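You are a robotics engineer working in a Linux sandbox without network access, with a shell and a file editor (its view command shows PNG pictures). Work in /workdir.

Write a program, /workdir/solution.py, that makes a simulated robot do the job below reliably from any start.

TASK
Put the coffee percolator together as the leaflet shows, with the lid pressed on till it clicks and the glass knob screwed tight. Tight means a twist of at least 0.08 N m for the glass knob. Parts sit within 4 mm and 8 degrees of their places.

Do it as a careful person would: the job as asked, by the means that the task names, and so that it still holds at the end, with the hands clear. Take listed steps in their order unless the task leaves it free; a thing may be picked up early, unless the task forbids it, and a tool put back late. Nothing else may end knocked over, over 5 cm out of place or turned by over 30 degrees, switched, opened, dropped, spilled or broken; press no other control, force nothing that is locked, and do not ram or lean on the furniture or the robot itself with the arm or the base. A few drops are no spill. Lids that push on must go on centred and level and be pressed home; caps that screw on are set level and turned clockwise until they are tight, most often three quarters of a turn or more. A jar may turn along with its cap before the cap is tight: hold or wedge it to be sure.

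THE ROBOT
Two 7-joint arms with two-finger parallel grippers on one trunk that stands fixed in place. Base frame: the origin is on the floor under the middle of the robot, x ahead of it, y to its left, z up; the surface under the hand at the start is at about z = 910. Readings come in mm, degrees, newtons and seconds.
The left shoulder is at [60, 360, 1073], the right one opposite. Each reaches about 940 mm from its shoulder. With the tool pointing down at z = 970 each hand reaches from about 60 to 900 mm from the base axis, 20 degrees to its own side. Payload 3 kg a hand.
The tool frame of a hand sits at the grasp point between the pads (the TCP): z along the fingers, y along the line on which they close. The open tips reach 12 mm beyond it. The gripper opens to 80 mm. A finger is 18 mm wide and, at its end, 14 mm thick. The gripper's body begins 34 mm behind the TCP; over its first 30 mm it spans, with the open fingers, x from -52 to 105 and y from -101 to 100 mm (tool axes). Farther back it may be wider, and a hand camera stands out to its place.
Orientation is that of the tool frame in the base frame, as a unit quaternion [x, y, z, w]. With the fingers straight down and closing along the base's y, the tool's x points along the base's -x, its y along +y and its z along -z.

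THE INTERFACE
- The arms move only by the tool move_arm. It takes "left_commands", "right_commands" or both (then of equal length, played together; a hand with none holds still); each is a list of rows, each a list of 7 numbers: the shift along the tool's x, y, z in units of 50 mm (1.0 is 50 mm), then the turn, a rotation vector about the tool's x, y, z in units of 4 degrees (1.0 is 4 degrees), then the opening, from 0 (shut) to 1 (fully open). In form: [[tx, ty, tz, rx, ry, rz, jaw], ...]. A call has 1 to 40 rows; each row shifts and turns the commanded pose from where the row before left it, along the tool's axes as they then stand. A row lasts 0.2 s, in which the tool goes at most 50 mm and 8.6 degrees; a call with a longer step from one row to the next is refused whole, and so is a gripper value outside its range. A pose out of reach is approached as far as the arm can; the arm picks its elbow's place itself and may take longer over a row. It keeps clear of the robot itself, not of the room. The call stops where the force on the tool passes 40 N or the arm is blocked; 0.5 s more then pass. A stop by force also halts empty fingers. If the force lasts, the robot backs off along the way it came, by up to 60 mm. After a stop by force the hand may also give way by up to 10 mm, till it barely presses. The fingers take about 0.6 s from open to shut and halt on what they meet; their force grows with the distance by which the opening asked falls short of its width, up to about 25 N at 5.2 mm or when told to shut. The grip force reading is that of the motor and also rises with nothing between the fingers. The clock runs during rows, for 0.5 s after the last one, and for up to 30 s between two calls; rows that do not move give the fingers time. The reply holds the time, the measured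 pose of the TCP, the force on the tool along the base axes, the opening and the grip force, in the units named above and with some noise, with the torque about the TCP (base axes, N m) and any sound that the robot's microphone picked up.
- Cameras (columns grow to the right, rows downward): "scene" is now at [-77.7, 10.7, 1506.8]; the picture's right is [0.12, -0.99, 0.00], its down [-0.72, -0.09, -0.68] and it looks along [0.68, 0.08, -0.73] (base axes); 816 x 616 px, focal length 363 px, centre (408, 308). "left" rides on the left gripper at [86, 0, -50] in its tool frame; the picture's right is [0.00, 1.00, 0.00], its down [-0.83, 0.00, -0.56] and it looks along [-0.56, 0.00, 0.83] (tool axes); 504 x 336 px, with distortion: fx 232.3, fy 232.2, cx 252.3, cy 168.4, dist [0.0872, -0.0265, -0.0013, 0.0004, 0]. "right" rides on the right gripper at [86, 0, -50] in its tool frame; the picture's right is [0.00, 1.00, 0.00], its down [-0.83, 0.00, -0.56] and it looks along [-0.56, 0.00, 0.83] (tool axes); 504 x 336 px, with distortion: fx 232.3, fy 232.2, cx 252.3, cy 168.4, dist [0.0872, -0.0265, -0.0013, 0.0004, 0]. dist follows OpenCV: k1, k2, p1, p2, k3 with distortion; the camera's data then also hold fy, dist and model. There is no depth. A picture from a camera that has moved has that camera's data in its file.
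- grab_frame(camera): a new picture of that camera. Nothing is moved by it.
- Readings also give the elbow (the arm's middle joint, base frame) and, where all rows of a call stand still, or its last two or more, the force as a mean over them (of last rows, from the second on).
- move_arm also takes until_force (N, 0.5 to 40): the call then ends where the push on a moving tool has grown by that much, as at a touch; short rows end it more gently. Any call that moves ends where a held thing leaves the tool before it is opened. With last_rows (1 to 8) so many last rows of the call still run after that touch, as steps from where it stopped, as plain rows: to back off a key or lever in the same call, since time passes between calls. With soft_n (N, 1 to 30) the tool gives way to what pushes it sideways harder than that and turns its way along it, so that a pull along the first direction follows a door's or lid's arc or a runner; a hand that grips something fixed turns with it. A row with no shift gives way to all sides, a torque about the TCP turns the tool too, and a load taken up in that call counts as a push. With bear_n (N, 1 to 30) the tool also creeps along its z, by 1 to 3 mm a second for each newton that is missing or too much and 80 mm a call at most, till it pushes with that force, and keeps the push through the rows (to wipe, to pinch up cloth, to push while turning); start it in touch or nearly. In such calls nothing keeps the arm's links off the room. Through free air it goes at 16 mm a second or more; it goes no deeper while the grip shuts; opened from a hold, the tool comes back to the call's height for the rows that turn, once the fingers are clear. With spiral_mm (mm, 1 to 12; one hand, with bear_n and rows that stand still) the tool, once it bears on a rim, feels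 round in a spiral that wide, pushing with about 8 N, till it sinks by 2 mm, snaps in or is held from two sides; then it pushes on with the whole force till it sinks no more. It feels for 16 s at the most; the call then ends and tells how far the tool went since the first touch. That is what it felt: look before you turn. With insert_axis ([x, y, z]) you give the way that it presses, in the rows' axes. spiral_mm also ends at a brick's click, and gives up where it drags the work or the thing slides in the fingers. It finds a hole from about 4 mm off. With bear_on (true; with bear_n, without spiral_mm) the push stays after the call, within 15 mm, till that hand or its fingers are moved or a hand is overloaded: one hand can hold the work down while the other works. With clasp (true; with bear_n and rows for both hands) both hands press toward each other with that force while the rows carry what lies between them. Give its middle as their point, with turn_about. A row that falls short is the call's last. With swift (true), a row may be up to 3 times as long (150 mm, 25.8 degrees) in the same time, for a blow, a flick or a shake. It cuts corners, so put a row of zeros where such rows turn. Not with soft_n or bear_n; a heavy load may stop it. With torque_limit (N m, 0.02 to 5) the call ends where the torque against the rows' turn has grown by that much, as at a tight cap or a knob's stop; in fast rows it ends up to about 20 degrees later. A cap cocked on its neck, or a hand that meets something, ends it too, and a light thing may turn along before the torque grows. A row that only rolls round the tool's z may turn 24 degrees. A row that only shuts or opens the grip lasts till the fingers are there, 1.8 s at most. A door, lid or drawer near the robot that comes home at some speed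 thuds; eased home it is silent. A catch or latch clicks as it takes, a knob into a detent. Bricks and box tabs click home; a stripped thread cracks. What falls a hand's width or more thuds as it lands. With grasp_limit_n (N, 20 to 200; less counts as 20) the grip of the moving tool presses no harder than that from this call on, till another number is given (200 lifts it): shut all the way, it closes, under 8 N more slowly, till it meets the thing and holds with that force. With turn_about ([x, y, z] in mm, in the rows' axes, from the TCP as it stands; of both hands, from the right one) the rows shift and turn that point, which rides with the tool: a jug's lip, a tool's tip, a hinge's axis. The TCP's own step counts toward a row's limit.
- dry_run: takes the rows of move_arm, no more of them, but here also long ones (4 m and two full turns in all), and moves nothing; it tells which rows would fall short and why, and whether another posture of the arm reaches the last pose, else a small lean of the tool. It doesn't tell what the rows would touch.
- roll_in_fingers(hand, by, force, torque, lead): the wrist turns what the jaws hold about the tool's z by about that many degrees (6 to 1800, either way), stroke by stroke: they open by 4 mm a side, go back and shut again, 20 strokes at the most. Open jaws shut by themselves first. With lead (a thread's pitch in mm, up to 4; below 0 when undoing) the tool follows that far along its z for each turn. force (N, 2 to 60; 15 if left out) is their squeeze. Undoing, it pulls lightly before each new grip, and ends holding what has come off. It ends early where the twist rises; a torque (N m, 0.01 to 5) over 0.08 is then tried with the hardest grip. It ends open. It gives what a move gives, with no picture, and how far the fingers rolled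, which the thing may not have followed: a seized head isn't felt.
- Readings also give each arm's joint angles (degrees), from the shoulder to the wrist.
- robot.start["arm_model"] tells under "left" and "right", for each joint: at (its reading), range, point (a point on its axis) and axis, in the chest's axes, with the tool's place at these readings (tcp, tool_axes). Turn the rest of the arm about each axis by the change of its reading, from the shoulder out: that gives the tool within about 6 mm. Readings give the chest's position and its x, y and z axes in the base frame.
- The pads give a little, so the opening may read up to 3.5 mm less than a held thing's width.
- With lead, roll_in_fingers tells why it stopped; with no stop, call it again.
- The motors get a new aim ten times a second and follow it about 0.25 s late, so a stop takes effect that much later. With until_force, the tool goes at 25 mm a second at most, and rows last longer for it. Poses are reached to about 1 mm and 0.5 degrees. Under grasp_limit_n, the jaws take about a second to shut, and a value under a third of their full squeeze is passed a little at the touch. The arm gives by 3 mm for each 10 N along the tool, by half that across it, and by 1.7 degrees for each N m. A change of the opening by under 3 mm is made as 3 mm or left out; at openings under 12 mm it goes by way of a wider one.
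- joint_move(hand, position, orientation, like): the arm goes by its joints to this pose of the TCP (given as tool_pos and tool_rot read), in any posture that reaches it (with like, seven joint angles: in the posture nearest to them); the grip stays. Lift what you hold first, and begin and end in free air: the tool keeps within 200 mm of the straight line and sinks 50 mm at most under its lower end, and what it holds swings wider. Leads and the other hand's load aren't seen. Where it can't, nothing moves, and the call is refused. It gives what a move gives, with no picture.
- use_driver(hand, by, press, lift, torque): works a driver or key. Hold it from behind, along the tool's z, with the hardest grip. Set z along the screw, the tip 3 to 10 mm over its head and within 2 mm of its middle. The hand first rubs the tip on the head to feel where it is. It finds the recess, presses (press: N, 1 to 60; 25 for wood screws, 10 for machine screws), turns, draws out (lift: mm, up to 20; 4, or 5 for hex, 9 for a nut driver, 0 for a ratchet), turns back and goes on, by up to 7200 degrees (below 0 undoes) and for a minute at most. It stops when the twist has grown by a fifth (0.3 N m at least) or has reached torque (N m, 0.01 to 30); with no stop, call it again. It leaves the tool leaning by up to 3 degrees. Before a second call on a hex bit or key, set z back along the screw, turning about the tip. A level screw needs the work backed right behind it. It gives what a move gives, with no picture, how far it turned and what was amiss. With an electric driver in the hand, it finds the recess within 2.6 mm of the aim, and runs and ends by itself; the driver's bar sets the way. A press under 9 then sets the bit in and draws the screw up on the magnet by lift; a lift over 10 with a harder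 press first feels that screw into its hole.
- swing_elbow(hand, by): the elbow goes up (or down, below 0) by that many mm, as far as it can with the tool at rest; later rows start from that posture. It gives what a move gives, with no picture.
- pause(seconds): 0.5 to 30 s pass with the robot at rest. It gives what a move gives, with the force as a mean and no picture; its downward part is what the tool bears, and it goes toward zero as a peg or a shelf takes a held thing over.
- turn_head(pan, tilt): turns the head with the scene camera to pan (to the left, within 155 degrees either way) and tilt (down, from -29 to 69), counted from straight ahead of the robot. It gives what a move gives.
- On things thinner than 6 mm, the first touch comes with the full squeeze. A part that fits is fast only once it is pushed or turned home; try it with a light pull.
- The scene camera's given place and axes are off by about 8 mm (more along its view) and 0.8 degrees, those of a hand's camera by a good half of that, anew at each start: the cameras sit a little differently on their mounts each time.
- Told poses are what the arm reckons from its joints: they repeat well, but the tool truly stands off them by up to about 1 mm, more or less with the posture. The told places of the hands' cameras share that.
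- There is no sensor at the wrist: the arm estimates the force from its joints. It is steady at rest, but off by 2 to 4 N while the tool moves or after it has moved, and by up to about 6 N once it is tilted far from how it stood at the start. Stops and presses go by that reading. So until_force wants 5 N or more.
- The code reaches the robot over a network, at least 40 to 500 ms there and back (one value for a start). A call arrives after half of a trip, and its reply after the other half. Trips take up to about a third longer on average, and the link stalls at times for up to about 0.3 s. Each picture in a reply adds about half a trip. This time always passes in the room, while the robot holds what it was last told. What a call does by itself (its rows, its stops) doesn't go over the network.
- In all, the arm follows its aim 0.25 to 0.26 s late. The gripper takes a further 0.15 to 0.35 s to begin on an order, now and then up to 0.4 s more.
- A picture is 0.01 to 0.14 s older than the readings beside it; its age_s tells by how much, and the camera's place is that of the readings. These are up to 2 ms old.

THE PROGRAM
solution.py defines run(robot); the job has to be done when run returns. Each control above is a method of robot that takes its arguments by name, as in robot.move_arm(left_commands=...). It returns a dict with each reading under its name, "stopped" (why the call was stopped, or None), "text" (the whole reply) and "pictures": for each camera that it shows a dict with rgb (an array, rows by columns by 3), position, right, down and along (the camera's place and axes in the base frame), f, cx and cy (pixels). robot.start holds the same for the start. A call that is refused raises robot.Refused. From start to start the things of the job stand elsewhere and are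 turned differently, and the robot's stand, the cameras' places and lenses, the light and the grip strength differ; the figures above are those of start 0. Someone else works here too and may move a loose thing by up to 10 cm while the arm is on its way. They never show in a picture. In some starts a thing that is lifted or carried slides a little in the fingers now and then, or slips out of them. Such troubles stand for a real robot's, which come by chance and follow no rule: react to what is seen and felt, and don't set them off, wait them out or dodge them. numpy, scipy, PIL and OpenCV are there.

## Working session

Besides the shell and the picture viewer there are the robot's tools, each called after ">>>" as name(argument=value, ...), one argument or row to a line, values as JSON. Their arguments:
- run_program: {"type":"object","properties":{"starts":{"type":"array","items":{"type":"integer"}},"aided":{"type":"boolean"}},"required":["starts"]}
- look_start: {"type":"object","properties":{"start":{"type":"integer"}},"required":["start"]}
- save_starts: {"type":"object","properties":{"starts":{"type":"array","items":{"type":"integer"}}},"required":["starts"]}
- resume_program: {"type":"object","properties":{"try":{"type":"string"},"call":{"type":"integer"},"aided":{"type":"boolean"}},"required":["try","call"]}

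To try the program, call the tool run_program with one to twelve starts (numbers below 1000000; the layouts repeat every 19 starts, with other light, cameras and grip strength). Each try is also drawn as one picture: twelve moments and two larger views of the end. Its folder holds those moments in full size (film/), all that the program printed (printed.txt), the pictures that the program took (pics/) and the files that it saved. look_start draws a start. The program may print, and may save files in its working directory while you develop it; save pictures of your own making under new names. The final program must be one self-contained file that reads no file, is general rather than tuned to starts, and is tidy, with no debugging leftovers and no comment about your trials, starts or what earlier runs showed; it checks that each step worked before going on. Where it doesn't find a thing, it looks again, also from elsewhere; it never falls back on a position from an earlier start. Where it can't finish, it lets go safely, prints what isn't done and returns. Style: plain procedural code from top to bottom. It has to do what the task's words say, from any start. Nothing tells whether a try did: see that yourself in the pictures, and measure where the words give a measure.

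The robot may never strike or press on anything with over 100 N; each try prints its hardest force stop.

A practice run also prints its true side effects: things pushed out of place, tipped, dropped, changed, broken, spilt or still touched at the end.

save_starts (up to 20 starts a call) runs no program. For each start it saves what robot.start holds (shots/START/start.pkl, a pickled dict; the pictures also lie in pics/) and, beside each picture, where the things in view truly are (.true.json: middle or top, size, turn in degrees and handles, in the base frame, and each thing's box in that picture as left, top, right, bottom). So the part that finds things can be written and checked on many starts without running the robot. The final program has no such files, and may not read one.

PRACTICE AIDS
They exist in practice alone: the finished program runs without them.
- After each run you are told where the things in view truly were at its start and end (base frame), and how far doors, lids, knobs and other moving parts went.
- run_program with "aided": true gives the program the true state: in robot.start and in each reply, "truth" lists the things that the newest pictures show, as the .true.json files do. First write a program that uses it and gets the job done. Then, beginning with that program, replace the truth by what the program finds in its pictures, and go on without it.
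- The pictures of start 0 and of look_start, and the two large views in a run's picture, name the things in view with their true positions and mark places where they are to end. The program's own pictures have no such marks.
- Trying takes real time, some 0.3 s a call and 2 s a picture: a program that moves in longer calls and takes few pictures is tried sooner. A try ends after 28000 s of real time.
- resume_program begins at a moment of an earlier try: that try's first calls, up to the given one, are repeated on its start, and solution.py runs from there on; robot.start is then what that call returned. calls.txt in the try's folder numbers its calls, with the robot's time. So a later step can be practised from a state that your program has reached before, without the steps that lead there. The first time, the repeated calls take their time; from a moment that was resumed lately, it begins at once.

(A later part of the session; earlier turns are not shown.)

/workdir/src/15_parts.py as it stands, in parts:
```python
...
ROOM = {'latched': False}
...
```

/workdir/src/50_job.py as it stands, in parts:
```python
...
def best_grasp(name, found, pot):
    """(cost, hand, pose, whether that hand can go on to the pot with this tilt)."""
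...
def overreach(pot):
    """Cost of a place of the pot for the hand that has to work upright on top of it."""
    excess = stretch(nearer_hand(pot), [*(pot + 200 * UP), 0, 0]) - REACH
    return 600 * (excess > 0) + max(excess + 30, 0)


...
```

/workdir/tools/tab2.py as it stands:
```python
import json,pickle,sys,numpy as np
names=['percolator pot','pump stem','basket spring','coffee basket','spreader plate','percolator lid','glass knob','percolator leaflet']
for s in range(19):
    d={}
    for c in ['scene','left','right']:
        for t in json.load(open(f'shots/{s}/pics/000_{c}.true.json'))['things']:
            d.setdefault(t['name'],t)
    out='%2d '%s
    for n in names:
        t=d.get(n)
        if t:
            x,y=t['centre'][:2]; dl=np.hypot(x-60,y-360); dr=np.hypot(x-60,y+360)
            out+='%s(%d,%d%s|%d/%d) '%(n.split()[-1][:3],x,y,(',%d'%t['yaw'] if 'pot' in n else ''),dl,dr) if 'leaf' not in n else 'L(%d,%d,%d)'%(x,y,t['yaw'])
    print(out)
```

```bash
cd /workdir && cat src/20_camera.py src/30_room.py
```

```text
# ---------------------------------------------------------------- the hand cameras

def camera_pose(view, fix=None):
    """Place and axes of a picture's camera, corrected for how it sits on its mount."""
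    fix = ARM[view['hand']]['fix'] if fix is None else fix
    axes = view['axes']
    return view['position'] + axes @ fix[:3], axes @ Rotation.from_rotvec(fix[3:6], degrees=True).as_matrix()


def project(view, points):
    place, axes = camera_pose(view)
    local = (np.asarray(points) - place) @ axes
    x, y = (local[..., k] / np.maximum(local[..., 2], 1e-3) for k in (0, 1))
    k1, k2, p1, p2, k3 = view['dist']
    r2 = np.minimum(x * x + y * y, 2.0)
    gain = 1 + r2 * (k1 + r2 * (k2 + r2 * k3))
    u = view['f'] * (x * gain + 2 * p1 * x * y + p2 * (r2 + 2 * x * x)) + view['cx']
    v = view['fy'] * (y * gain + p1 * (r2 + 2 * y * y) + 2 * p2 * x * y) + view['cy']
    return np.clip(np.stack([u, v], -1), -2000, 2000).astype(np.float32)


def sight_lines(view, pixels):
    lens = np.array([[view['f'], 0, view['cx']], [0, view['fy'], view['cy']], [0, 0, 1]])
    flat = cv2.undistortPointsIter(np.reshape(pixels, (-1, 1, 2)).astype(float), lens, np.array(view['dist'], float),
                                   None, None, (3, 30, 1e-9))[:, 0]
    return np.c_[flat, np.ones(len(flat))]


def sample(image, pixels):
    return cv2.remap(image, pixels, None, cv2.INTER_LINEAR)


def level_grid(box, z, cell):
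    """Points of a level plane; box is (x from, x to, y from, y to)."""
    xs, ys = np.arange(box[0], box[1], cell), np.arange(box[2], box[3], cell)
    return np.stack(np.broadcast_arrays(xs[:, None], ys[None], z), -1)


def hull_mask(view, points, mask):
    cv2.fillConvexPoly(mask, cv2.convexHull(project(view, points).reshape(-1, 2).astype(np.int32)), 0)


def prepare(picture, hand):
    arm = ARM[hand]
    view = dict(picture, hand=hand, position=np.array(picture['position'], float))
    left, _, right = np.linalg.svd(np.array([picture['right'], picture['down'], picture['along']], float).T)
    view['axes'] = left @ right
    view['log'] = np.log(picture['rgb'].astype(np.float32) + 12)
    view['clear'] = np.zeros(picture['rgb'].shape[:2], np.float32)
    view['clear'][3:-3, 3:-3] = 1
    for side in (1, -1):
        for outline in (((-1, 14), (16, 14), (-1, -14), (22, -14)), ((-1, -10), (20, 0), (10, -45), (42, -45))):
            corners = [(x, side * (arm['width'] / 2 + y), z) for x in (-11, 11) for y, z in outline]
            hull_mask(view, arm['at'] + np.array(corners) @ arm['axes'].T, view['clear'])
    return view


def counter_texture(view, grid, cell):
    """The picture laid on a level grid with its shading taken out, and where it is usable."""
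    pixels = project(view, grid)
    grey = cv2.remap(view['log'].mean(2), pixels, None, cv2.INTER_CUBIC, borderMode=cv2.BORDER_REPLICATE)
    away = grid - camera_pose(view)[0]
    usable = (sample(view['clear'], pixels) > 0.99) & (np.hypot(away[..., 0], away[..., 1]) < -1.2 * away[..., 2])
    return cv2.GaussianBlur(grey, (0, 0), 0.7) - cv2.GaussianBlur(grey, (0, 0), 4 / cell), usable


def match_patches(views, box, z, cell, reach):
    """Pairs of sight lines that meet on the same patch of the counter's pattern."""
    half = 12
    grid = level_grid(box, z, cell)
    layers = [counter_texture(view, grid, cell) for view in views]
    whole = [cv2.erode(usable.astype(np.uint8), np.ones((2 * half + 1,) * 2)) > 0 for _, usable in layers]
    edge = half + reach
    pairs = []
    for a in range(len(views)):
        for b in range(a):
            found = []
            for i, j in np.argwhere((whole[a] & whole[b])[edge:-edge:16, edge:-edge:16]) * 16 + edge:
                fit = cv2.matchTemplate(layers[b][0][i - edge:i + edge + 1, j - edge:j + edge + 1],
                                        layers[a][0][i - half:i + half + 1, j - half:j + half + 1],
                                        cv2.TM_CCOEFF_NORMED)
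                k, m = np.unravel_index(fit.argmax(), fit.shape)
                if fit[k, m] < 0.6 or not 0 < k < 2 * reach or not 0 < m < 2 * reach:
                    continue
                after, before = fit[[k + 1, k], [m, m + 1]], fit[[k - 1, k], [m, m - 1]]
                bend = 2 * fit[k, m] - after - before
                if bend.min() > 0.04:
                    shift = np.array([k, m]) - reach + 0.5 * (after - before) / bend
                    found.append([grid[i, j], grid[i, j] + np.r_[shift * cell, 0]])
            if len(found) > 3:
                found = np.array(found)
                pairs.append([(views[n], sight_lines(views[n], project(views[n], found[:, k])))
                              for k, n in enumerate((a, b))])
    return pairs


def on_level(view, lines, z, fix=None):
    place, axes = camera_pose(view, fix)
    lines = lines @ axes.T
    return place + lines * ((z - place[2]) / lines[:, 2])[:, None]


def calibrate(views, box, z=COUNTER):
    """Find how both cameras sit on their mounts and the counter's height; returns height and misfit."""
    for cell, reach, scales in ((2.0, 18, (5, 1.5, 0.5)), (1.5, 4, (0.4,)), (1.2, 3, (0.3,))):
        pairs = []
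        for hand in SIDE:
            pairs += match_patches([view for view in views if view['hand'] == hand], box, z, cell, reach)

        def gaps(values):
            fix = dict(zip(SIDE, (values[:6], values[6:12])))
            ends = [[on_level(view, lines, values[12], fix[view['hand']]) for view, lines in pair] for pair in pairs]
            return np.concatenate([(a - b)[:, :2].ravel() for a, b in ends]
                                  + [values[:12] / np.tile([20, 20, 20, 2, 2, 2], 2), (values[12:] - COUNTER) / 10])

        values = np.r_[ARM['left']['fix'], ARM['right']['fix'], z]
        for scale in scales:
            values = least_squares(gaps, values, loss='cauchy', f_scale=scale).x
        ARM['left']['fix'], ARM['right']['fix'], z = values[:6], values[6:12], values[12]
    return z, np.median(np.abs(gaps(values))), len(gaps(values))


# ---------------------------------------------------------------- free room over the counter

def front_edge(views):
    """The x at which the bright counter begins."""
    grid = level_grid((300, 800, -250, 250), COUNTER, 4.0)
    steps = 0
    for view in views:
        pixels = project(view, grid)
        grey, clear = sample(view['log'], pixels).mean(2), sample(view['clear'], pixels)
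        steps = steps + (np.clip(grey[4:] - grey[:-4], -0.5, 0.5) * clear[4:] * clear[:-4]).sum(1)
    return grid[2 + np.argmax(steps), 0, 0]


def map_counter(views):
    """Map the other things: where views agree on the counter's pattern, it is bare and their sight lines are free."""
    box, z = ROOM['box'], ROOM['z']
    grid = level_grid(box, z, 2.0)
    layers = []
    for view in views:
        texture, usable = counter_texture(view, grid, 2.0)
        texture = np.clip(texture, -0.06, 0.06)
        layers.append((texture / (np.sqrt(cv2.GaussianBlur(texture ** 2, (0, 0), 3)) + 1e-4), usable))
    votes = np.zeros((len(views),) + grid.shape[:2], np.uint8)
    for a in range(len(views)):
        for b in range(a):
            if np.linalg.norm(views[a]['position'] - views[b]['position']) > 60:
                alike = cv2.GaussianBlur(layers[a][0] * layers[b][0], (0, 0), 3) > 0.55
                votes[[a, b]] += alike & layers[a][1] & layers[b][1]
    grid = level_grid(box, z, CELL)
    height, confirmed = np.full(grid.shape[:2], 100, np.float32), 0
    for view, agreed in zip(views, votes):
        bare = cv2.morphologyEx((agreed >= 2).astype(np.uint8), cv2.MORPH_OPEN, np.ones((7, 7)))
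        confirmed = confirmed + bare[::2, ::2]
        place = camera_pose(view)[0]
        for level in range(0, 100, 8):
            below = place[:2] + (grid[..., :2] - place[:2]) * (place[2] - z) / (place[2] - z - level)
            cells = ((below - [box[0], box[2]]) / 2.0).astype(np.float32)
            free = cv2.remap(bare, cells[..., 1], cells[..., 0], cv2.INTER_NEAREST) > 0
            height[free] = np.minimum(height[free], level)
    taken = (confirmed < 2) & (grid[..., 0] > ROOM['edge'] + 20) & (gaps_to(grid, columns()) > 18)
    taken = cv2.morphologyEx(taken.astype(np.uint8), cv2.MORPH_OPEN, np.ones((4, 4)))
    tall = cv2.morphologyEx(cv2.morphologyEx(taken, cv2.MORPH_CLOSE, np.ones((6, 6))), cv2.MORPH_OPEN, np.ones((25, 25)))
    ROOM['to_any'] = CELL * cv2.distanceTransform(1 - taken, cv2.DIST_L2, 5)
    ROOM['to_tall'] = CELL * cv2.distanceTransform(1 - tall, cv2.DIST_L2, 5)
    ROOM['low'] = cv2.GaussianBlur(cv2.dilate(height * taken, np.ones((5, 5))), (0, 0), 1.5)


def look_up(layer, points):
    box, layer = ROOM['box'], ROOM[layer]
    i = np.clip(np.rint((points[..., 0] - box[0]) / CELL), 0, layer.shape[0] - 1).astype(int)
    j = np.clip(np.rint((points[..., 1] - box[2]) / CELL), 0, layer.shape[1] - 1).astype(int)
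    return layer[i, j]


def pot_columns(at):
    stands = [(0, 54, 135), (68, 11, 124), (88, 11, 124), (-68, 13, 100), (-88, 13, 130)]
    return [(*(at + out * heading(ROOM['handle']))[:2], radius, at[2] + top) for out, radius, top in stands]


def columns(skip=()):
    """The parts as upright cylinders (x, y, radius, z of the top)."""
    found = []
    for name, at in PLACE.items():
        if name == 'pot' and name not in skip:
            found += pot_columns(at)
        elif name not in skip:
            found += [(*at[:2], radius, at[2] + top) for radius, top in PARTS[name]['bulk']]
    return found


def hand_points(hand, poses, opening, holds=None):
    """Points on the underside of the hand, the wrist and what the hand holds, for each pose."""
    ring = np.array([heading(angle) for angle in range(0, 360, 30)])
    points = [(x, side * (opening / 2 + y), z) for x in (-9, 9) for side in (1, -1)
              for y, z in ((0, 12), (14, 12), (16, -8), (26, -28))]
    points += [(x, y, -34) for x in (-27, 0, 27) for y in np.linspace(-101, 101, 13)]
    points += [(x, y, z) for y in (-16, 16) for x, z in ((-52, -38), (-52, -75), (55, -55), (80, -40), (110, -50))]
    points += [(x, side * 95, -115) for x in (-30, 30) for side in (1, -1)]
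    points = np.vstack([points, 46 * ring - 100 * UP, 60 * ring - 160 * UP])
    poses = np.atleast_2d(poses)
    axes = Rotation.from_euler('ZY', poses[:, 3:] * [1, -1], degrees=True).as_matrix() * [-1, 1, -1]
    parts = [poses[:, None, :3] + points @ axes.transpose(0, 2, 1)]
    wrist = poses[:, :3] - 207 * axes[:, :, 2]
    inward = (SHOULDER[hand] - wrist) * [1, 1, 0]
    inward /= np.linalg.norm(inward, axis=1, keepdims=True)
    for back in (60, 130, 200):
        parts.append((wrist + back * inward + (0.2 * back - 75) * UP)[:, None] + 55 * ring)
    if holds:
        drop = PARTS[holds].get('grip', 135) + 3
        parts.append(poses[:, None, :3] + PARTS[holds]['bulk'][0][0] * ring - drop * UP)
    return np.concatenate(parts, 1)


def gaps_to(points, cylinders):
    gap = np.full(points.shape[:-1], 200.0)
    for x, y, radius, top in cylinders:
        aside = np.hypot(points[..., 0] - x, points[..., 1] - y) - radius
        gap = np.minimum(gap, np.hypot(np.maximum(aside, 0), np.maximum(points[..., 2] - top, 0)))
    return gap


def gap_cost(gap):
    return 30 * np.exp(-gap / 10) + 300 * (gap < 6)


def crowding(points, cylinders):
    """Cost of each set of points for coming near the parts, tall things and low clutter."""
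    above = points[..., 2] - ROOM['z']
    to_tall = np.hypot(look_up('to_tall', points), np.maximum(above - TALLEST, 0))
    sunk = np.maximum(look_up('low', points) - above, 0)
    return gap_cost(gaps_to(points, cylinders).min(-1)) + gap_cost(to_tall.min(-1) - 4) + 0.15 * sunk.max(-1) \
        + 0.01 * sunk.sum(-1)


def travel(robot, hand, goal):
    """Up, across at a height that clears everything, and down to the goal."""
    arm, start, goal = ARM[hand], pose_of(hand), np.asarray(goal, float)
    cylinders = columns(skip=[arm['holds']])
    for z in np.arange(max(start[2], goal[2]), 1340, 15):
        corners = raised(start, z - start[2]), raised(goal, z - goal[2])
        points = hand_points(hand, line_to(hand, *corners, 15.0), arm['jaw'], arm['holds'])
        if crowding(points, cylinders).max() < 5:
            break
    return move(robot, hand, *corners, goal)
```

```bash
cd /workdir && cat src/50_job.py
```

```text
# ---------------------------------------------------------------- looking round

def other(hand):
    return 'left' if hand == 'right' else 'right'


def park(robot, hand):
    goal = np.array([340, 470 * SIDE[hand], 1260, 0, 0])
    if np.linalg.norm(ARM[hand]['at'] - goal[:3]) > 20:
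        move(robot, hand, raised(pose_of(hand), max(0, 1225 - ARM[hand]['at'][2])), goal)


def survey(robot):
    """Pictures of the counter from above, by both hands and from all sides."""
    views = []
    for hand in SIDE:
        park(robot, hand)
    for hand, side in SIDE.items():
        set_jaws(robot, hand, 80)
        move(robot, hand, (580, 40 + 130 * side, 1220, -90 * side, -15))
        views.append(look(robot, hand, 'survey'))
        edge = ROOM.setdefault('edge', front_edge(views))
        for x, y, yaw, tilt in ((150, 400, -100, -20), (280, 400, -180, -25), (290, 150, -195, -35), (130, 130, -185, -10),
                                (90, 260, -10, 5), (130, 330, 80, -15)):
            move(robot, hand, (edge + x, 40 + y * side, 1220, yaw * side, tilt))
            views.append(look(robot, hand, 'survey'))
        park(robot, hand)
    ROOM['box'] = (edge - 60, edge + 500, -620, 720)
    return views


# ---------------------------------------------------------------- choosing how to take a part

def grip_height(name, tilt):
    """A tilted finger reaches lower with its corner, so it grips a little higher."""
    tilt = np.radians(np.abs(tilt))
    return PARTS[name]['grip'] + 12 * np.cos(tilt) + 9 * np.sin(tilt) - 12


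def round_poses(hand, point, tilts):
    """Poses at a point for every turn that the wrist can take and these tilts."""
    turns = bearing(SHOULDER[hand], point) + SIDE[hand] * np.arange(-195, 100, 15)
    return np.array([[*point, yaw, tilt] for tilt in tilts for yaw in turns])


def reaches_pot(hand, name, pot, tilts):
    tilts = np.atleast_1d(tilts)
    poses = np.tile([*pot, bearing(SHOULDER[hand], pot) + 180, 0], (len(tilts), 1))
    poses[:, 2] += PARTS[name]['entry'] + PARTS[name]['grip'] + 14
    poses[:, 4] = tilts
    return (stretch(hand, poses) < REACH - 4) & (tilts >= -25)


def grasps(name, at):
    """Per hand: the poses that take a part standing here, their points and their cost apart from the pot."""
    found = {}
    for hand in SIDE:
        poses = round_poses(hand, at, (0, -12, -24, -36))
        poses[:, 2] += grip_height(name, poses[:, 4])
        poses = poses[np.maximum(stretch(hand, poses), stretch(hand, raised(poses, 45))) < REACH + 3]
        if len(poses):
            points = hand_points(hand, poses, PARTS[name]['opening'])
            turn = np.abs(poses[:, 3] - bearing(SHOULDER[hand], at) + 60 * SIDE[hand])
            cost = crowding(points, columns(skip=[name, 'pot'])) + 0.5 * np.abs(poses[:, 4]) + 0.01 * turn
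            found[hand] = poses, points, cost + 0.01 * stretch(hand, poses)
    return found


def best_grasp(name, found, pot):
    """(cost, hand, pose, whether that hand can go on to the pot with this tilt)."""
    best = 1000.0, None, None, False
    for hand, (poses, points, cost) in found.items():
        direct = reaches_pot(hand, name, pot, poses[:, 4])
        cost = cost + gap_cost(gaps_to(points, pot_columns(pot)).min(-1)) + 45 * ~direct
        k = cost.argmin()
        if cost[k] < best[0]:
            best = cost[k], hand, poses[k], direct[k]
    return best


def free_spots(name, radius):
    """Places on the bare counter with room for a part of this radius."""
    edge = ROOM['edge']
    spots = level_grid((edge + radius + 8, edge + 270 - radius, -400, 500), ROOM['z'], 15.0).reshape(-1, 3)
    room = np.minimum(look_up('to_any', spots), gaps_to(spots, columns(skip=PARTS_IN + [name])))
    return spots[room > radius + 12]


def nearer_hand(point):
    return min(SIDE, key=lambda hand: np.linalg.norm(point - SHOULDER[hand]))


def overreach(pot):
    """Cost of a place of the pot for the hand that has to work upright on top of it."""
    excess = stretch(nearer_hand(pot), [*(pot + 200 * UP), 0, 0]) - REACH
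    return 600 * (excess > 0) + max(excess + 30, 0)


# ---------------------------------------------------------------- taking, carrying and setting down

def holding(hand):
    return ARM[hand]['holds'] and abs(ARM[hand]['width'] - PARTS[ARM[hand]['holds']]['width']) < 3


def let_go(robot, hand, opening, rise=70):
    set_jaws(robot, hand, opening)
    ARM[hand]['holds'] = None
    move(robot, hand, raised(pose_of(hand), rise), step=20.0)


def come_over(robot, hand, name, pose, heights):
    """Come down over a part, looking at it at each height; the corrected pose, or None if it has gone."""
    for height in heights:
        before = PLACE[name].copy()
        travel(robot, hand, raised(pose, height))
        if not spot(robot, hand, name):
            search(robot, name)
            return None
        if np.linalg.norm(PLACE[name] - before) > 10:
            return None
        pose = pose + np.r_[PLACE[name] - before, 0, 0]
    return pose


def pick(robot, name):
    """Take a part and lift it; gives the hand and whether it reaches the pot with it, or None."""
    cost, hand, pose, direct = best_grasp(name, grasps(name, PLACE[name]), PLACE['pot'])
    log('grasp', name, round(cost), hand, pose, direct)
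    if cost > 300:
        raise Unfinished(f'no hand gets at the {name}')
    park(robot, other(hand))
    set_jaws(robot, hand, PARTS[name]['opening'])
    pose = come_over(robot, hand, name, pose, (150, 55))
    if pose is None:
        return None
    move(robot, hand, raised(pose, 30))
    if move(robot, hand, pose, step=5.0, until_force=8):
        set_jaws(robot, hand, 0)
        ARM[hand]['holds'] = name
        ARM[hand]['part'] = (PLACE[name] - ARM[hand]['at']) @ ARM[hand]['axes'] * [1, 0, 1]
        ARM[hand]['upright'] = ARM[hand]['tilt']
        if holding(hand):
            move(robot, hand, raised(pose, 25), step=10.0)
            look(robot, hand, 'lifted ' + name)
        if holding(hand):
            return hand, direct
    let_go(robot, hand, PARTS[name]['opening'])
    return None


def carrying_pose(hand, foot, yaw):
    """The pose that brings the held part upright with its foot at this point."""
    arm = ARM[hand]
    return np.r_[foot - tool_axes(yaw, arm['upright']) @ arm['part'], yaw, arm['upright']]


def set_aside(robot, hand):
    """Set the held part down where a hand can best take it to the pot."""
    name = ARM[hand]['holds']
    best = 1000.0, None, None
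    for at in free_spots(name, PARTS[name]['bulk'][0][0])[::5]:
        poses = np.array([carrying_pose(hand, at, pose[3]) for pose in round_poses(hand, at, [0])])
        poses = poses[stretch(hand, raised(poses, 45)) < REACH]
        if len(poses):
            cost = crowding(hand_points(hand, poses, PARTS[name]['opening']), columns(skip=[name]))
            onward = best_grasp(name, grasps(name, at), PLACE['pot'])
            total = cost.min() + onward[0] + 100 * (not onward[3]) + 0.02 * np.linalg.norm(at - PLACE[name])
            if total < best[0]:
                best = total, at, poses[cost.argmin()]
    _, at, pose = best
    if at is None:
        raise Unfinished(f'there is no room to set the {name} down')
    travel(robot, hand, raised(pose, 25))
    if holding(hand):
        move(robot, hand, raised(pose, -3), step=3.0, until_force=6)
        PLACE[name] = at
    let_go(robot, hand, PARTS[name]['opening'])


def rim_grasp(to):
    """(cost, hand, pose) of the best pinch of the pot's rim for taking it to this place."""
    pot = PLACE['pot']
    best = 1000.0, None, None
    for hand in SIDE:
        for side in (90, -90):
            poses = round_poses(hand, pot + 135 * UP, [0])
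            poses[:, :3] += 49 * np.array([heading(yaw + side) for yaw in poses[:, 3]])
            cost = 1000.0 * (np.abs(wrapped(2 * (poses[:, 3] + side - ROOM['handle']))) < 50)
            for ends in (poses, poses + np.r_[to - pot, 0, 0]):
                turn = np.abs(ends[:, 3] - bearing(SHOULDER[hand], ends[0]) + 45 * SIDE[hand])
                cost += crowding(hand_points(hand, ends, 24), columns(skip=PARTS_IN + ['pot']))
                cost += 1000 * ((stretch(hand, raised(ends, 25)) > REACH + 3) | (turn > 152))
                cost += 0.005 * stretch(hand, ends)
            if cost.min() < best[0]:
                best = cost.min(), hand, poses[cost.argmin()]
    return best


def way_is_free(start, end):
    """Whether the pot, its handle and its spout pass everything on the straight way."""
    way = np.linspace(start, end, 12)
    cylinders = columns(skip=PARTS_IN + ['pot'])
    gaps = [gaps_to(way, cylinders) - 54, look_up('to_any', way) - 56, look_up('to_tall', way) - 110]
    gaps += [gaps_to(way + out * heading(ROOM['handle']) + 35 * UP, cylinders) - 18 for out in (-80, 80)]
    return all(gap.min() >= min(gap[0] - 3, 8) for gap in gaps)


def better_pot_place(names):
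    """Where to move the pot if no hand reaches over it upright or it bars the way to a part; else None."""
    pot = PLACE['pot']
    found = {name: grasps(name, PLACE[name]) for name in names}

    def trouble(at):
        return sum(best_grasp(name, found[name], at)[0] for name in names) + overreach(at)

    best = trouble(pot) - 120, None
    for at in free_spots('pot', 54):
        if np.linalg.norm(at - pot) < 220 and way_is_free(pot, at):
            cost = trouble(at) + 0.1 * np.linalg.norm(at - pot)
            if cost < best[0]:
                best = min(best, (cost + rim_grasp(at)[0], at), key=lambda option: option[0])
    log('room', round(trouble(pot)), round(best[0]), best[1])
    return best[1]


def move_pot(robot, to):
    """Pinch the pot's rim and set it down at this place."""
    _, hand, pose = rim_grasp(to)
    park(robot, other(hand))
    set_jaws(robot, hand, 24)
    pose = come_over(robot, hand, 'pot', pose, (150, 60))
    if pose is None:
        return
    move(robot, hand, raised(pose, 25))
    shift = np.r_[to - PLACE['pot'], 0, 0]
    if move(robot, hand, pose, step=5.0, until_force=8) and 0.5 < set_jaws(robot, hand, 0) < 8:
        move(robot, hand, raised(pose, 6), raised(pose + shift, 6), raised(pose + shift, 1), step=10.0)
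        PLACE['pot'] = PLACE['pot'] + (ARM[hand]['at'] - pose[:3]) * [1, 1, 0]
    let_go(robot, hand, 24, 110)
    spot(robot, hand, 'pot') or search(robot, 'pot')


# ---------------------------------------------------------------- putting the parts in

def pot_yaw(hand, foot):
    """The turn of the hand with the most room and reach over the pot."""
    poses = np.array([carrying_pose(hand, foot, pose[3]) for pose in round_poses(hand, foot, [0])])
    turn = np.abs(poses[:, 3] - bearing(SHOULDER[hand], foot) + 150 * SIDE[hand])
    cost = crowding(hand_points(hand, poses, 40), columns(skip=PARTS)) + 0.05 * turn
    return poses[np.argmin(cost + 10 * np.maximum(stretch(hand, raised(poses, 14)) - REACH, 0)), 3]


def viewing_pose(point, yaw, tilt, z, angle):
    """The pose at height z whose camera sees the point at this angle from the fingers' direction."""
    axes = tool_axes(yaw, tilt)
    line = axes @ [-np.sin(np.radians(angle)), 0, np.cos(np.radians(angle))]
    start = point - axes @ CAMERA_IN_TOOL
    return np.r_[start + line * (z - start[2]) / line[2], yaw, tilt]


def put_in(robot, hand):
    """Carry the held part over the pot, line it up and lower it to its place."""
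    arm = ARM[hand]
    name = arm['holds']
    part = PARTS[name]
    for _ in range(4):
        before = PLACE['pot'].copy()
        if not reaches_pot(hand, name, before, arm['upright'])[0]:
            break
        yaw = pot_yaw(hand, before + part['entry'] * UP)
        z = max(carrying_pose(hand, before + (part['entry'] + 25) * UP, yaw)[2], 1135)
        travel(robot, hand, viewing_pose(before + part['entry'] * UP, yaw, arm['upright'], z, 13))
        if not holding(hand):
            return False
        axis = line_up(robot, hand, name)
        if axis is None or np.linalg.norm(PLACE['pot'] - before) > 10:
            continue
        move(robot, hand, carrying_pose(hand, axis + (part['entry'] + 22) * UP, yaw),
             carrying_pose(hand, axis + (part['entry'] + 8) * UP, yaw), step=15.0)
        look(robot, hand, 'over ' + name)
        if not holding(hand):
            return False
        end = carrying_pose(hand, axis + part['let_go'] * UP, yaw)
        end = raised(end, 0.5 if name == 'knob' else -0.5)
        end[2] = max(end[2], ROOM['z'] + 141 + (end[2] - hand_points(hand, end, 40)[0, 16:65, 2].min()) * (name != 'knob'))
        move(robot, hand, end, step=2.5, until_force=6)
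        depth = arm['at'][2] - carrying_pose(hand, axis + part['let_go'] * UP, yaw)[2]
        log('depth', name, round(depth, 1))
        if depth < 0.5 * (part['entry'] - part['let_go']) or name in ('lid', 'knob'):
            look(robot, hand, 'in ' + name)
            let_go(robot, hand, part['opening'], 45)
            PLACE[name] = axis + part['seat'] * UP
            PARTS_IN.append(name)
            move(robot, hand, viewing_pose(axis + 135 * UP, yaw, arm['upright'], 1130, 22))
            look(robot, hand, 'placed ' + name)
            return True
        move(robot, hand, carrying_pose(hand, axis + (part['entry'] + 15) * UP, yaw), step=10.0)
    set_aside(robot, hand)
    return False


def fit_part(robot, name):
    for _ in range(9):
        to = better_pot_place(ORDER[ORDER.index(name):]) if name != 'knob' else None
        if to is not None:
            move_pot(robot, to)
            continue
        taken = pick(robot, name)
        if taken is None:
            continue
        hand, direct = taken
        if not direct:
            set_aside(robot, hand)
        elif put_in(robot, hand):
            return
        if ARM[hand]['holds']:
            log('LOST', name)
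            look(robot, hand, 'lost ' + name)
            let_go(robot, hand, 60)
            search(robot, name)
    raise Unfinished(f'the {name} would not go into its place')


def upright_over(robot, name, height, opening):
    """Bring the nearer hand upright over the part on top of the pot; the pose at this height, or None."""
    hand = nearer_hand(PLACE['pot'])
    set_jaws(robot, hand, opening)
    pose = np.r_[PLACE[name] + height * UP, bearing(SHOULDER[hand], PLACE['pot']) - 90 * SIDE[hand], 0]
    return hand, come_over(robot, hand, name, pose, (55,))


def press_lid(robot):
    for _ in range(4):
        park(robot, other(nearer_hand(PLACE['pot'])))
        hand, pose = upright_over(robot, 'lid', 31 + 12, 17)
        if pose is None:
            continue
        move(robot, hand, raised(pose, 12))
        move(robot, hand, raised(pose, -5), step=1.5, until_force=6)
        heard = ARM[hand]['text']
        for force in (15, 30):
            if 'snap' not in heard:
                reply = robot.move_arm(**{hand + '_commands': [[0.0] * 6 + [17 / 80]] * 8}, bear_n=force)
                heard = reply['text']
                take_readings(hand, reply)
        log('lid heard', 'snap' in heard)
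        move(robot, hand, raised(pose, 60), step=25.0)
        look(robot, hand, 'pressed lid')
        return


def wedge_pose(hand):
    """Shut fingertips beside the pot's wall, where the handle or the spout will soon run against them."""
    pot = PLACE['pot']
    best = np.inf, None
    for aside in range(-10, 75, 5):
        angle = bearing(pot, SHOULDER[hand]) - aside * SIDE[hand]
        pose = np.r_[pot + 74 * heading(angle) + 85 * UP, wrapped(angle + 180), 50]
        spin = (ROOM['handle'] - angle) % 180
        cost = crowding(hand_points(hand, [pose, drawn_back(pose, 110)], 0), columns(skip=PARTS)).max()
        cost += 0.1 * spin + 0.1 * abs(aside - 25) + 1000 * (not 28 < spin < 150 or stretch(hand, pose) > REACH)
        if cost < best[0]:
            best = cost, pose
    return best[1]


def drawn_back(pose, by):
    return pose - np.r_[by * tool_axes(*pose[3:])[:, 2], 0, 0]


def screw_knob(robot):
    for _ in range(4):
        helper = other(nearer_hand(PLACE['pot']))
        park(robot, other(helper))
        set_jaws(robot, helper, 0)
        travel(robot, helper, drawn_back(wedge_pose(helper), 110))
        hand, pose = upright_over(robot, 'knob', 21, 54)
        if pose is None:
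            continue
        move(robot, hand, raised(pose, 30))
        move(robot, hand, pose, step=5.0, until_force=8)
        set_jaws(robot, hand, 0)
        wedge = wedge_pose(helper)
        move(robot, helper, drawn_back(wedge, 110), drawn_back(wedge, 30))
        move(robot, helper, wedge, step=5.0, until_force=8)
        for _ in range(6):
            if not ROOM['latched']:
                set_jaws(robot, hand, 0)
                before = pose_of(hand)
                reply = robot.move_arm(**{hand + '_commands': [[0.0] * 7] * 8}, bear_n=25)
                take_readings(hand, reply)
                set_jaws(robot, hand, 54)
                move(robot, hand, raised(before, 16))
                move(robot, hand, before, step=5.0, until_force=8)
                look(robot, hand, 'repressed')
            reply = robot.roll_in_fingers(hand=hand, by=360, torque=0.14, lead=3)
            take_readings(hand, reply)
            look(robot, hand, 'rolled')
            if 'rose' in reply['text'] and ROOM['latched']:
                break
        ARM[hand]['jaw'] = 54
        move(robot, helper, drawn_back(wedge, 110))
        let_go(robot, hand, 54, 70)
        look(robot, hand, 'screwed')
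        park(robot, hand)
        return


class Unfinished(Exception):
    pass


def run(robot):
    robot = Spy(robot)
    wake_arms(robot)
    try:
        views = survey(robot)
        ROOM['z'], misfit, count = calibrate(views, ROOM['box'])
        log('cal', ROOM['edge'], ROOM['z'], misfit, count, ARM['left']['fix'].round(2), ARM['right']['fix'].round(2))
        pickle.dump((ROOM['z'], ARM['left']['fix'], ARM['right']['fix'], ROOM['edge']), open('cal.pk', 'wb'))
        find_parts(robot, views)
        map_counter(views)
        for name in ORDER:
            fit_part(robot, name)
            if name == 'lid':
                press_lid(robot)
        screw_knob(robot)
    except Unfinished as trouble:
        print('Not done:', trouble)
    for hand in SIDE:
        park(robot, hand)
    log('END', ROOM['latched'], {k: v for k, v in TRUE.items() if k != 'leaflet'})
```

```bash
cd /workdir && cat dev/stubs.py dev/devlib.py dev/off.py build_aided.sh dev/t6.py tools/sum.sh tools/shots.py
```

```text
FOOT={}
def true_foot(name):
    t=TRUE[name]; half={'pot':67.5,'stem':66,'spring':8,'basket':22.5,'plate':8,'lid':15.5,'knob':15.5}[name]
    p=np.array([t[0],t[1],t[2]-half],float)
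    if p[2]<912: p[2]=ROOM['z']
    if name=='pot': p-=1.5*heading(t[4]); ROOM['handle']=t[4]
    return p
def look(robot,hand,tag=''):
    return prepare(shot(robot,hand,tag),hand)
def find_parts(robot,views):
    for name in PARTS: PLACE[name]=true_foot(name)
def spot(robot,hand,name):
    look(robot,hand,'spot '+name); PLACE[name]=true_foot(name)
    if name in ('lid','knob') and PLACE[name][2]>1000: PLACE['pot']=true_foot('pot')
    if TRUE[name][3]>20: raise Unfinished(name+' lies tilted')
    return True
def search(robot,name):
    for hand in SIDE: park(robot,hand)
    robot.grab_frame(camera='scene')
    PLACE[name]=true_foot(name)
    if TRUE[name][3]>20: raise Unfinished(name+' lies tilted')
    return True
def line_up(robot,hand,name):
    look(robot,hand,'line '+name); PLACE['pot']=true_foot('pot')
    a=ARM[hand]; p=(true_foot(name)-a['at'])@a['axes']; log('inhand',name,a['part'].round(1),p.round(1),'tilt',TRUE[name][3])
    if np.linalg.norm(p-a['part'])>2: a['part']=p
    axis=PLACE['pot'].copy()
    if name in ('spring','basket','plate'): axis[:2]=true_foot('stem')[:2]
    if name=='knob': axis[:2]=true_foot('lid')[:2]
    return axis

import pickle
NAMES={'percolator pot':'pot','pump stem':'stem','basket spring':'spring','coffee basket':'basket','spreader plate':'plate','percolator lid':'lid','glass knob':'knob','percolator leaflet':'leaflet'}
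TRUE={}
DEV={'n':0,'log':open('log.txt','w')}
def log(*a):
    print(*a,file=DEV['log'],flush=True)
def upd(r,name=''):
    for x in r.get('truth') or []:
        if x['name'] in NAMES:
            k=NAMES[x['name']]; v=x['centre']+[x['tilt'],x['yaw']]
            if TRUE.get(k)!=v: log('   truth',name,k,v,x['foot_top_z'])
            TRUE[k]=v
class Spy:
    def __init__(s,robot):
        s.robot=robot; s.start=robot.start; s.Refused=robot.Refused; s.k=0; upd(robot.start)
    def __getattr__(s,name):
        def call(**kw):
            r=getattr(s.robot,name)(**kw); s.k+=1
            if name=='grab_frame':
                cam=kw['camera']; pic=dict(r['pictures'][cam]); pic['png']=cv2.imencode('.png',pic.pop('rgb'))[1]
                tag='%03d_%s'%(s.k,cam[0]); log(s.k,'shot',tag,DEV.get('tag','')); upd(r,tag)
                pickle.dump(dict(pic=pic,truth=r.get('truth'),TRUE=dict(TRUE),tag=DEV.get('tag',''),hand=cam,arm={k:v for k,v in ARM.get(cam,{}).items()}),open(tag+'.pkl','wb'))
            else:
                h=kw.get('hand') or ('left' if 'left_commands' in kw else 'right')
                extra=[l for l in r['text'].split('\n') if not l.startswith(('time_s','left_','right_','chest','head','left joints','right joints'))]
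                if h+'_tool_pos' in r:
                    R=Rotation.from_quat(r[h+'_tool_rot']).as_matrix()
                    log(s.k,name[:4],h[0],r[h+'_tool_pos'],'y%.0f t%.1f r%.1f'%(bearing((0,0),R[:,1])-90,np.degrees(np.arcsin(-R[2,0])),np.degrees(np.arcsin(R[2,1]))),'F',r[h+'_contact_force'],'Tz',r[h+'_wrist_torque'][2],'w',r[h+'_grip_width'],'t',r['time_s'],{k:v for k,v in kw.items() if 'commands' not in k} or '',extra or '')
                else: log(s.k,name,extra)
            return r
        return call
def shot(robot,hand,tag):
    DEV['tag']=tag
    return robot.grab_frame(camera=hand)['pictures'][hand]
import sys,glob,time,os
sys.path.insert(0,'/workdir/tools')
from shots import *
for f in sorted(glob.glob('/workdir/src/[0-9]*.py')): exec(compile(open(f).read(),f,'exec'))
np.set_printoptions(precision=2,suppress=True,linewidth=170)
def dataset(run,tag=''):
    D=[load(f) for f in sorted(glob.glob('/workdir/runs/%s/[0-9]*_?.pkl'%run))]
    return [d for d in D if any(d['tag'].startswith(t) for t in tag.split(','))]
def reset():
    for h in SIDE: ARM[h]=dict(fix=np.zeros(6),holds=None)
def toview(d):
    h=d['hand']; fix=ARM[h]['fix']; ARM[h]=dict(d['arm']); ARM[h]['fix']=fix
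    v=prepare(d['pic'],h); v['d']=d; return v
def log(*a): pass
def setup(run):
    reset(); D=dataset(run); V=[toview(d) for d in D if d['tag']=='survey' and d['hand']!='scene']
    z,ARM['left']['fix'],ARM['right']['fix'],edge=pickle.load(open('/workdir/runs/%s/cal.pk'%run,'rb'))
    ROOM.clear(); ROOM.update(z=z,edge=edge,box=(edge-60,edge+500,-620,720))
    return D,V
HALF={'pot':67.5,'stem':66,'spring':8,'basket':22.5,'plate':8,'lid':15.5,'knob':15.5}
def tfoot(T,name):
    t=T[name]; p=np.array([t[0],t[1],t[2]-HALF[name]],float)
    if p[2]<912: p[2]=ROOM['z']
    if name=='pot': p-=1.5*heading(t[4])
    return p
def truth_place(T):
    PLACE.clear()
    for n in PARTS: PLACE[n]=tfoot(T,n)
    ROOM['handle']=T['pot'][4]
cd /workdir; cat src/10*.py src/15*.py src/20*.py src/30*.py dev/devlib.py dev/stubs.py src/50*.py > solution.py; python -m pyflakes solution.py 2>/dev/null; python -c "import ast;ast.parse(open('solution.py').read())"
from off import *
import warnings; warnings.simplefilter('ignore')
ims=[]
for run in sys.argv[1:]:
    D,V=setup(run); truth_place(V[-1]['d']['TRUE']); map_counter(V); PARTS_IN.clear()
    grid=level_grid(ROOM['box'],ROOM['z'],2.0)
    med=np.nan_to_num(np.nanmedian([np.where(counter_texture(v,grid,2)[1][...,None],sample(v['rgb'],project(v,grid)),np.nan) for v in V],0)).astype(np.uint8)
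    up=lambda a:cv2.resize(a,med.shape[1::-1],interpolation=0)
    med[up(ROOM['to_any'])==4]=(0,0,255); med[up(ROOM['to_tall'])==4]=(255,0,0)
    ims+=[med]
    t=time.time(); out=run
    for k,n in enumerate(ORDER):
        to=better_pot_place(ORDER[k:]) if n!='knob' else None
        if to is not None: out+=' POT%s'%(to-PLACE['pot'])[:2].round(); PLACE['pot']=to
        c,h,p,d=best_grasp(n,grasps(n,PLACE[n]),PLACE['pot']); out+=' %s:%d%s%d%s'%(n[:3],c,h and h[0],p[4] if h else 0,'' if d else 'R')
        PLACE[n]=PLACE['pot']+PARTS[n]['seat']*UP; PARTS_IN.append(n)
    print(out,'over',round(overreach(PLACE['pot'])),round(time.time()-t,1))
montage(ims,2,1,'a.png')
for d in "$@"; do echo "== $d"; grep -h "^cal\|^depth\|^inhand\|^lid h\|LOST\|roll\|reach\|thud\|^room\|^grasp\|^END\|left the\|slip" /workdir/runs/$d/log.txt | grep -v shot| sed 's/F \[.*\] Tz//' | cut -c1-${W:-170}; done
import sys,glob,pickle,cv2,numpy as np
def load(f):
    d=pickle.load(open(f,'rb')); d['pic']['rgb']=cv2.imdecode(d['pic'].pop('png'),1); d['file']=f; return d
def montage(ims,cols,sc,out,labels=None):
    ims=[cv2.resize(i,None,fx=sc,fy=sc,interpolation=cv2.INTER_AREA if sc<1 else cv2.INTER_CUBIC) for i in ims]
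    h=max(i.shape[0] for i in ims); w=max(i.shape[1] for i in ims)
    W=np.zeros((h*((len(ims)+cols-1)//cols),w*cols,3),np.uint8)
    for k,i in enumerate(ims):
        if i.ndim==2: i=np.dstack([i]*3)
        i=np.ascontiguousarray(i)
        if labels: cv2.putText(i,str(labels[k]),(3,12),0,0.42,(255,255,0),1,cv2.LINE_AA)
        W[k//cols*h:k//cols*h+i.shape[0],k%cols*w:k%cols*w+i.shape[1]]=i
    cv2.imwrite('/workdir/view/'+out,W[:,:,::-1])
if __name__=='__main__':
    run,tag,cols,sc=sys.argv[1:5]
    D=[load(f) for f in sorted(glob.glob('/workdir/runs/%s/[0-9]*_?.pkl'%run))]
    D=[d for d in D if any(t in d['tag'] or d['file'].split('/')[-1].startswith(t) for t in tag.split(','))]
    montage([d['pic']['rgb'] for d in D],int(cols),float(sc),'a.png',[d['file'].split('/')[-1][:-4]+' '+d['tag'] for d in D])
```

```bash
cd /workdir && python tools/tab2.py; sh build_aided.sh; cd dev && python t6.py 013_start14 013_start15 013_start16 013_start8
```

```text
 0 pot(608,112,-87|601/723) ste(489,153|476/668) spr(600,417|543/946) bas(558,308|500/833) pla(465,24|526/558) lid(631,-68|713/641) kno(526,-175|709/501) L(580,684,-87)
 1 pot(650,43,-17|669/714) ste(721,225|674/882) spr(612,194|576/782) bas(589,293|533/840) pla(693,-185|835/656) lid(620,-354|907/560) kno(573,-150|723/554) 
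 2 pot(765,178,-90|728/886) ste(800,462|746/1106) spr(687,301|629/911) bas(685,407|626/989) pla(709,-5|744/739) lid(744,-164|861/711) kno(812,7|830/836) 
 3 pot(634,-4,-102|679/675) ste(544,162|522/711) spr(498,75|522/617) bas(566,296|510/828) pla(489,-53|595/527) lid(615,-227|807/570) kno(486,-338|817/426) 
 4 pot(785,83,-90|776/849) ste(821,246|769/972) spr(782,344|722/1008) bas(677,318|618/916) pla(658,45|675/722) lid(775,-253|941/722) kno(731,-133|832/708) L(740,648,-91)
 5 pot(615,116,-90|606/731) ste(496,243|451/744) spr(614,-44|685/637) bas(668,319|609/911) pla(502,-37|594/547) lid(610,-171|764/581) kno(499,131|495/658) 
 6 pot(716,-52,-93|774/724) ste(762,120|741/850) spr(661,286|605/882) bas(643,199|604/807) pla(591,-104|705/589) lid(730,-334|964/670) kno(768,-235|924/718) L(659,607,-90)
 7 pot(633,160,145|606/773) ste(711,424|654/1019) spr(667,11|700/711) bas(563,464|513/965) pla(565,-5|623/617) lid(688,-161|815/658) kno(554,-175|728/527) 
 8 pot(754,47,6|761/804) ste(658,221|613/833) spr(732,154|702/846) bas(778,229|729/928) pla(779,-101|854/764) lid(767,-266|944/713) kno(658,-243|849/609) L(736,534,-92)
 9 pot(671,87,-77|669/757) ste(592,244|544/804) spr(537,-74|644/556) bas(523,91|535/646) pla(624,-90|721/625) lid(659,-211|827/617) kno(565,-290|823/509) 
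10 pot(621,132,177|605/746) ste(570,409|512/922) spr(730,-49|784/738) bas(640,280|585/863) pla(563,13|611/626) lid(601,-249|814/552) kno(640,0|682/682) 
11 pot(613,135,-178|597/742) ste(647,434|591/987) spr(688,236|640/865) bas(590,317|531/859) pla(591,11|635/647) lid(635,-126|752/620) kno(539,-224|755/497) 
12 pot(774,118,-90|753/859) ste(763,329|703/984) spr(788,251|736/950) bas(689,438|633/1016) pla(645,169|615/788) lid(783,-64|838/781) kno(702,-188|844/664) 
13 pot(637,219,-84|593/817) ste(661,385|601/957) spr(531,295|475/806) bas(544,430|489/926) pla(573,2|625/627) lid(552,-124|690/545) kno(517,81|535/635) 
14 pot(792,-80,-95|854/783) ste(677,337|617/930) spr(700,7|730/737) bas(665,195|627/821) pla(668,-118|773/654) lid(755,-303|960/697) kno(692,104|681/784) 
15 pot(757,144,-92|729/860) ste(785,308|726/985) spr(899,77|885/945) bas(803,442|747/1093) pla(753,-46|803/760) lid(724,-256|905/672) kno(632,47|652/702) 
16 pot(715,-41,-171|768/728) ste(676,95|670/765) spr(834,70|826/885) bas(728,225|681/887) pla(708,-201|857/667) lid(736,-380|1002/676) kno(738,-286|936/682) 
17 pot(737,111,-87|721/824) ste(616,130|601/741) spr(650,2|690/692) bas(693,313|634/923) pla(757,-98|834/744) lid(708,-248|888/657) kno(582,-271|818/529) 
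18 pot(620,110,-102|613/731) ste(483,127|482/645) spr(510,244|464/753) bas(634,310|576/882) pla(515,-68|624/540) lid(511,-183|705/484) kno(630,-326|891/571) 
013_start14 POT[-30. -81.] ste:51l0R spr:9r0 bas:19r-24 pla:340r-24 lid:23r0 kno:13r-12 over 20 1.5
013_start15 POT[-66. 145.] ste:10l0 spr:85l-36R bas:13l0 pla:13l-12 lid:50r0R kno:5l0 over 0 3.4
013_start16 ste:13r-12 spr:39l-24 bas:12l-12 pla:7r0 lid:6r0 kno:5r0 over 20 1.7
013_start8 POT[-84. -42.] ste:6l0 spr:16l-12 bas:12l0 pla:7r0 lid:6r0 kno:5r0 over 0 2.8
```

View /workdir/view/a.png

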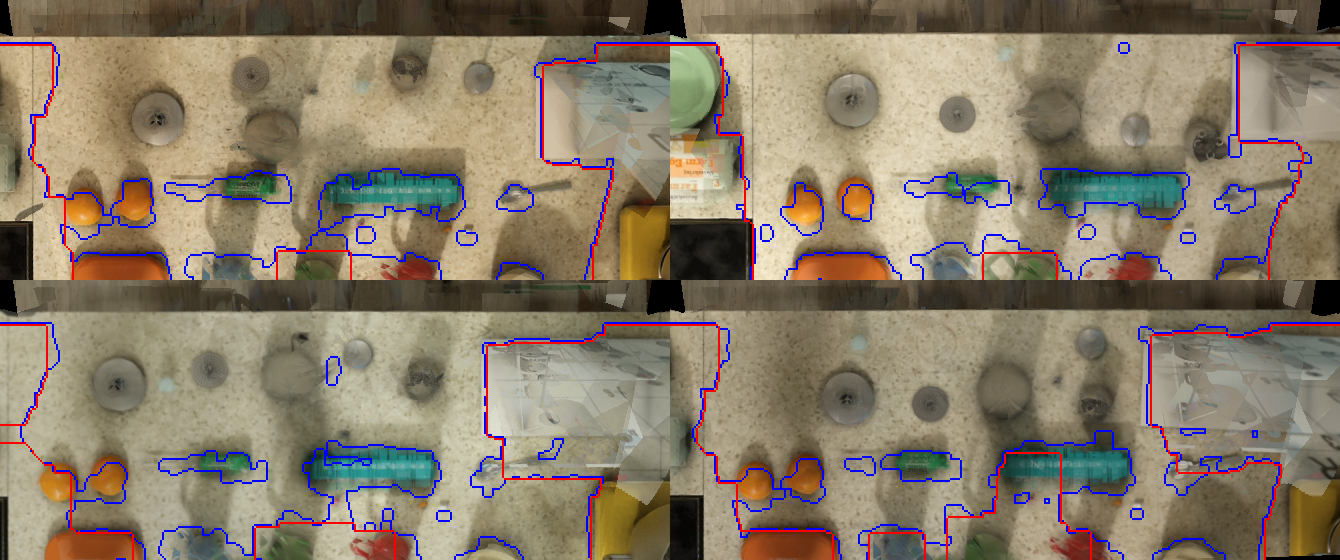

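```bash
cd /workdir && python - <<'E'
import re
p='src/50_job.py'; s=open(p).read()
s=s.replace("""        return sum(best_grasp(name, found[name], at)[0] for name in names) + overreach(at)
""","""        costs = [best_grasp(name, found[name], at)[0] for name in names] + [overreach(at)]
        urgent = len(costs) if names[0] == 'lid' else 1
        return sum(costs[:urgent]) + np.minimum(costs[urgent:], 170).sum()
""")
open(p,'w').write(s)
p='src/30_room.py'; s=open(p).read()
s=s.replace("""    ROOM['to_any'] =""","""    tall &= cv2.dilate((height > 90).astype(np.uint8), np.ones((21, 21)))
    ROOM['to_any'] =""")
open(p,'w').write(s)
E
cd dev && python t6.py 013_start14 013_start15 013_start16 013_start8
```

```text
013_start14 ste:51l0R spr:30r-12 bas:19r-24 pla:22r-12 POT[-135.    9.] lid:6r0 kno:7l0 over 0 2.1
013_start15 ste:14l-12 POT[-66. 145.] spr:98l-36R bas:13l0 pla:13l-12 lid:50r0R kno:5l0 over 0 3.4
013_start16 ste:13r-12 spr:39l-24 bas:12l-12 pla:7r0 lid:6r0 kno:5r0 over 20 1.7
013_start8 POT[-84. -42.] ste:6l0 spr:16l-12 bas:12l0 pla:7r0 lid:6r0 kno:5r0 over 0 2.8
```

View /workdir/view/a.png

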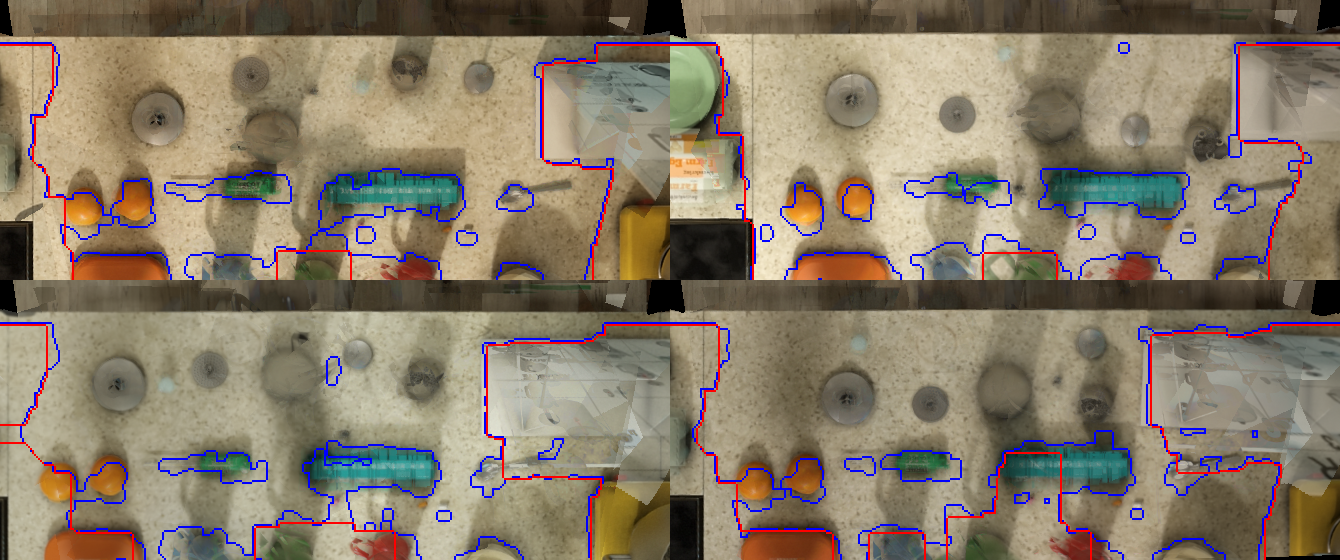

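```bash
cd /workdir && python tools/shots.py 013_start2 "spot" 4 0.9 && cp view/a.png view/b.png && python tools/shots.py 013_start2 "line,over,placed,pressed,screwed" 4 0.9
```

```text
(no output)
```

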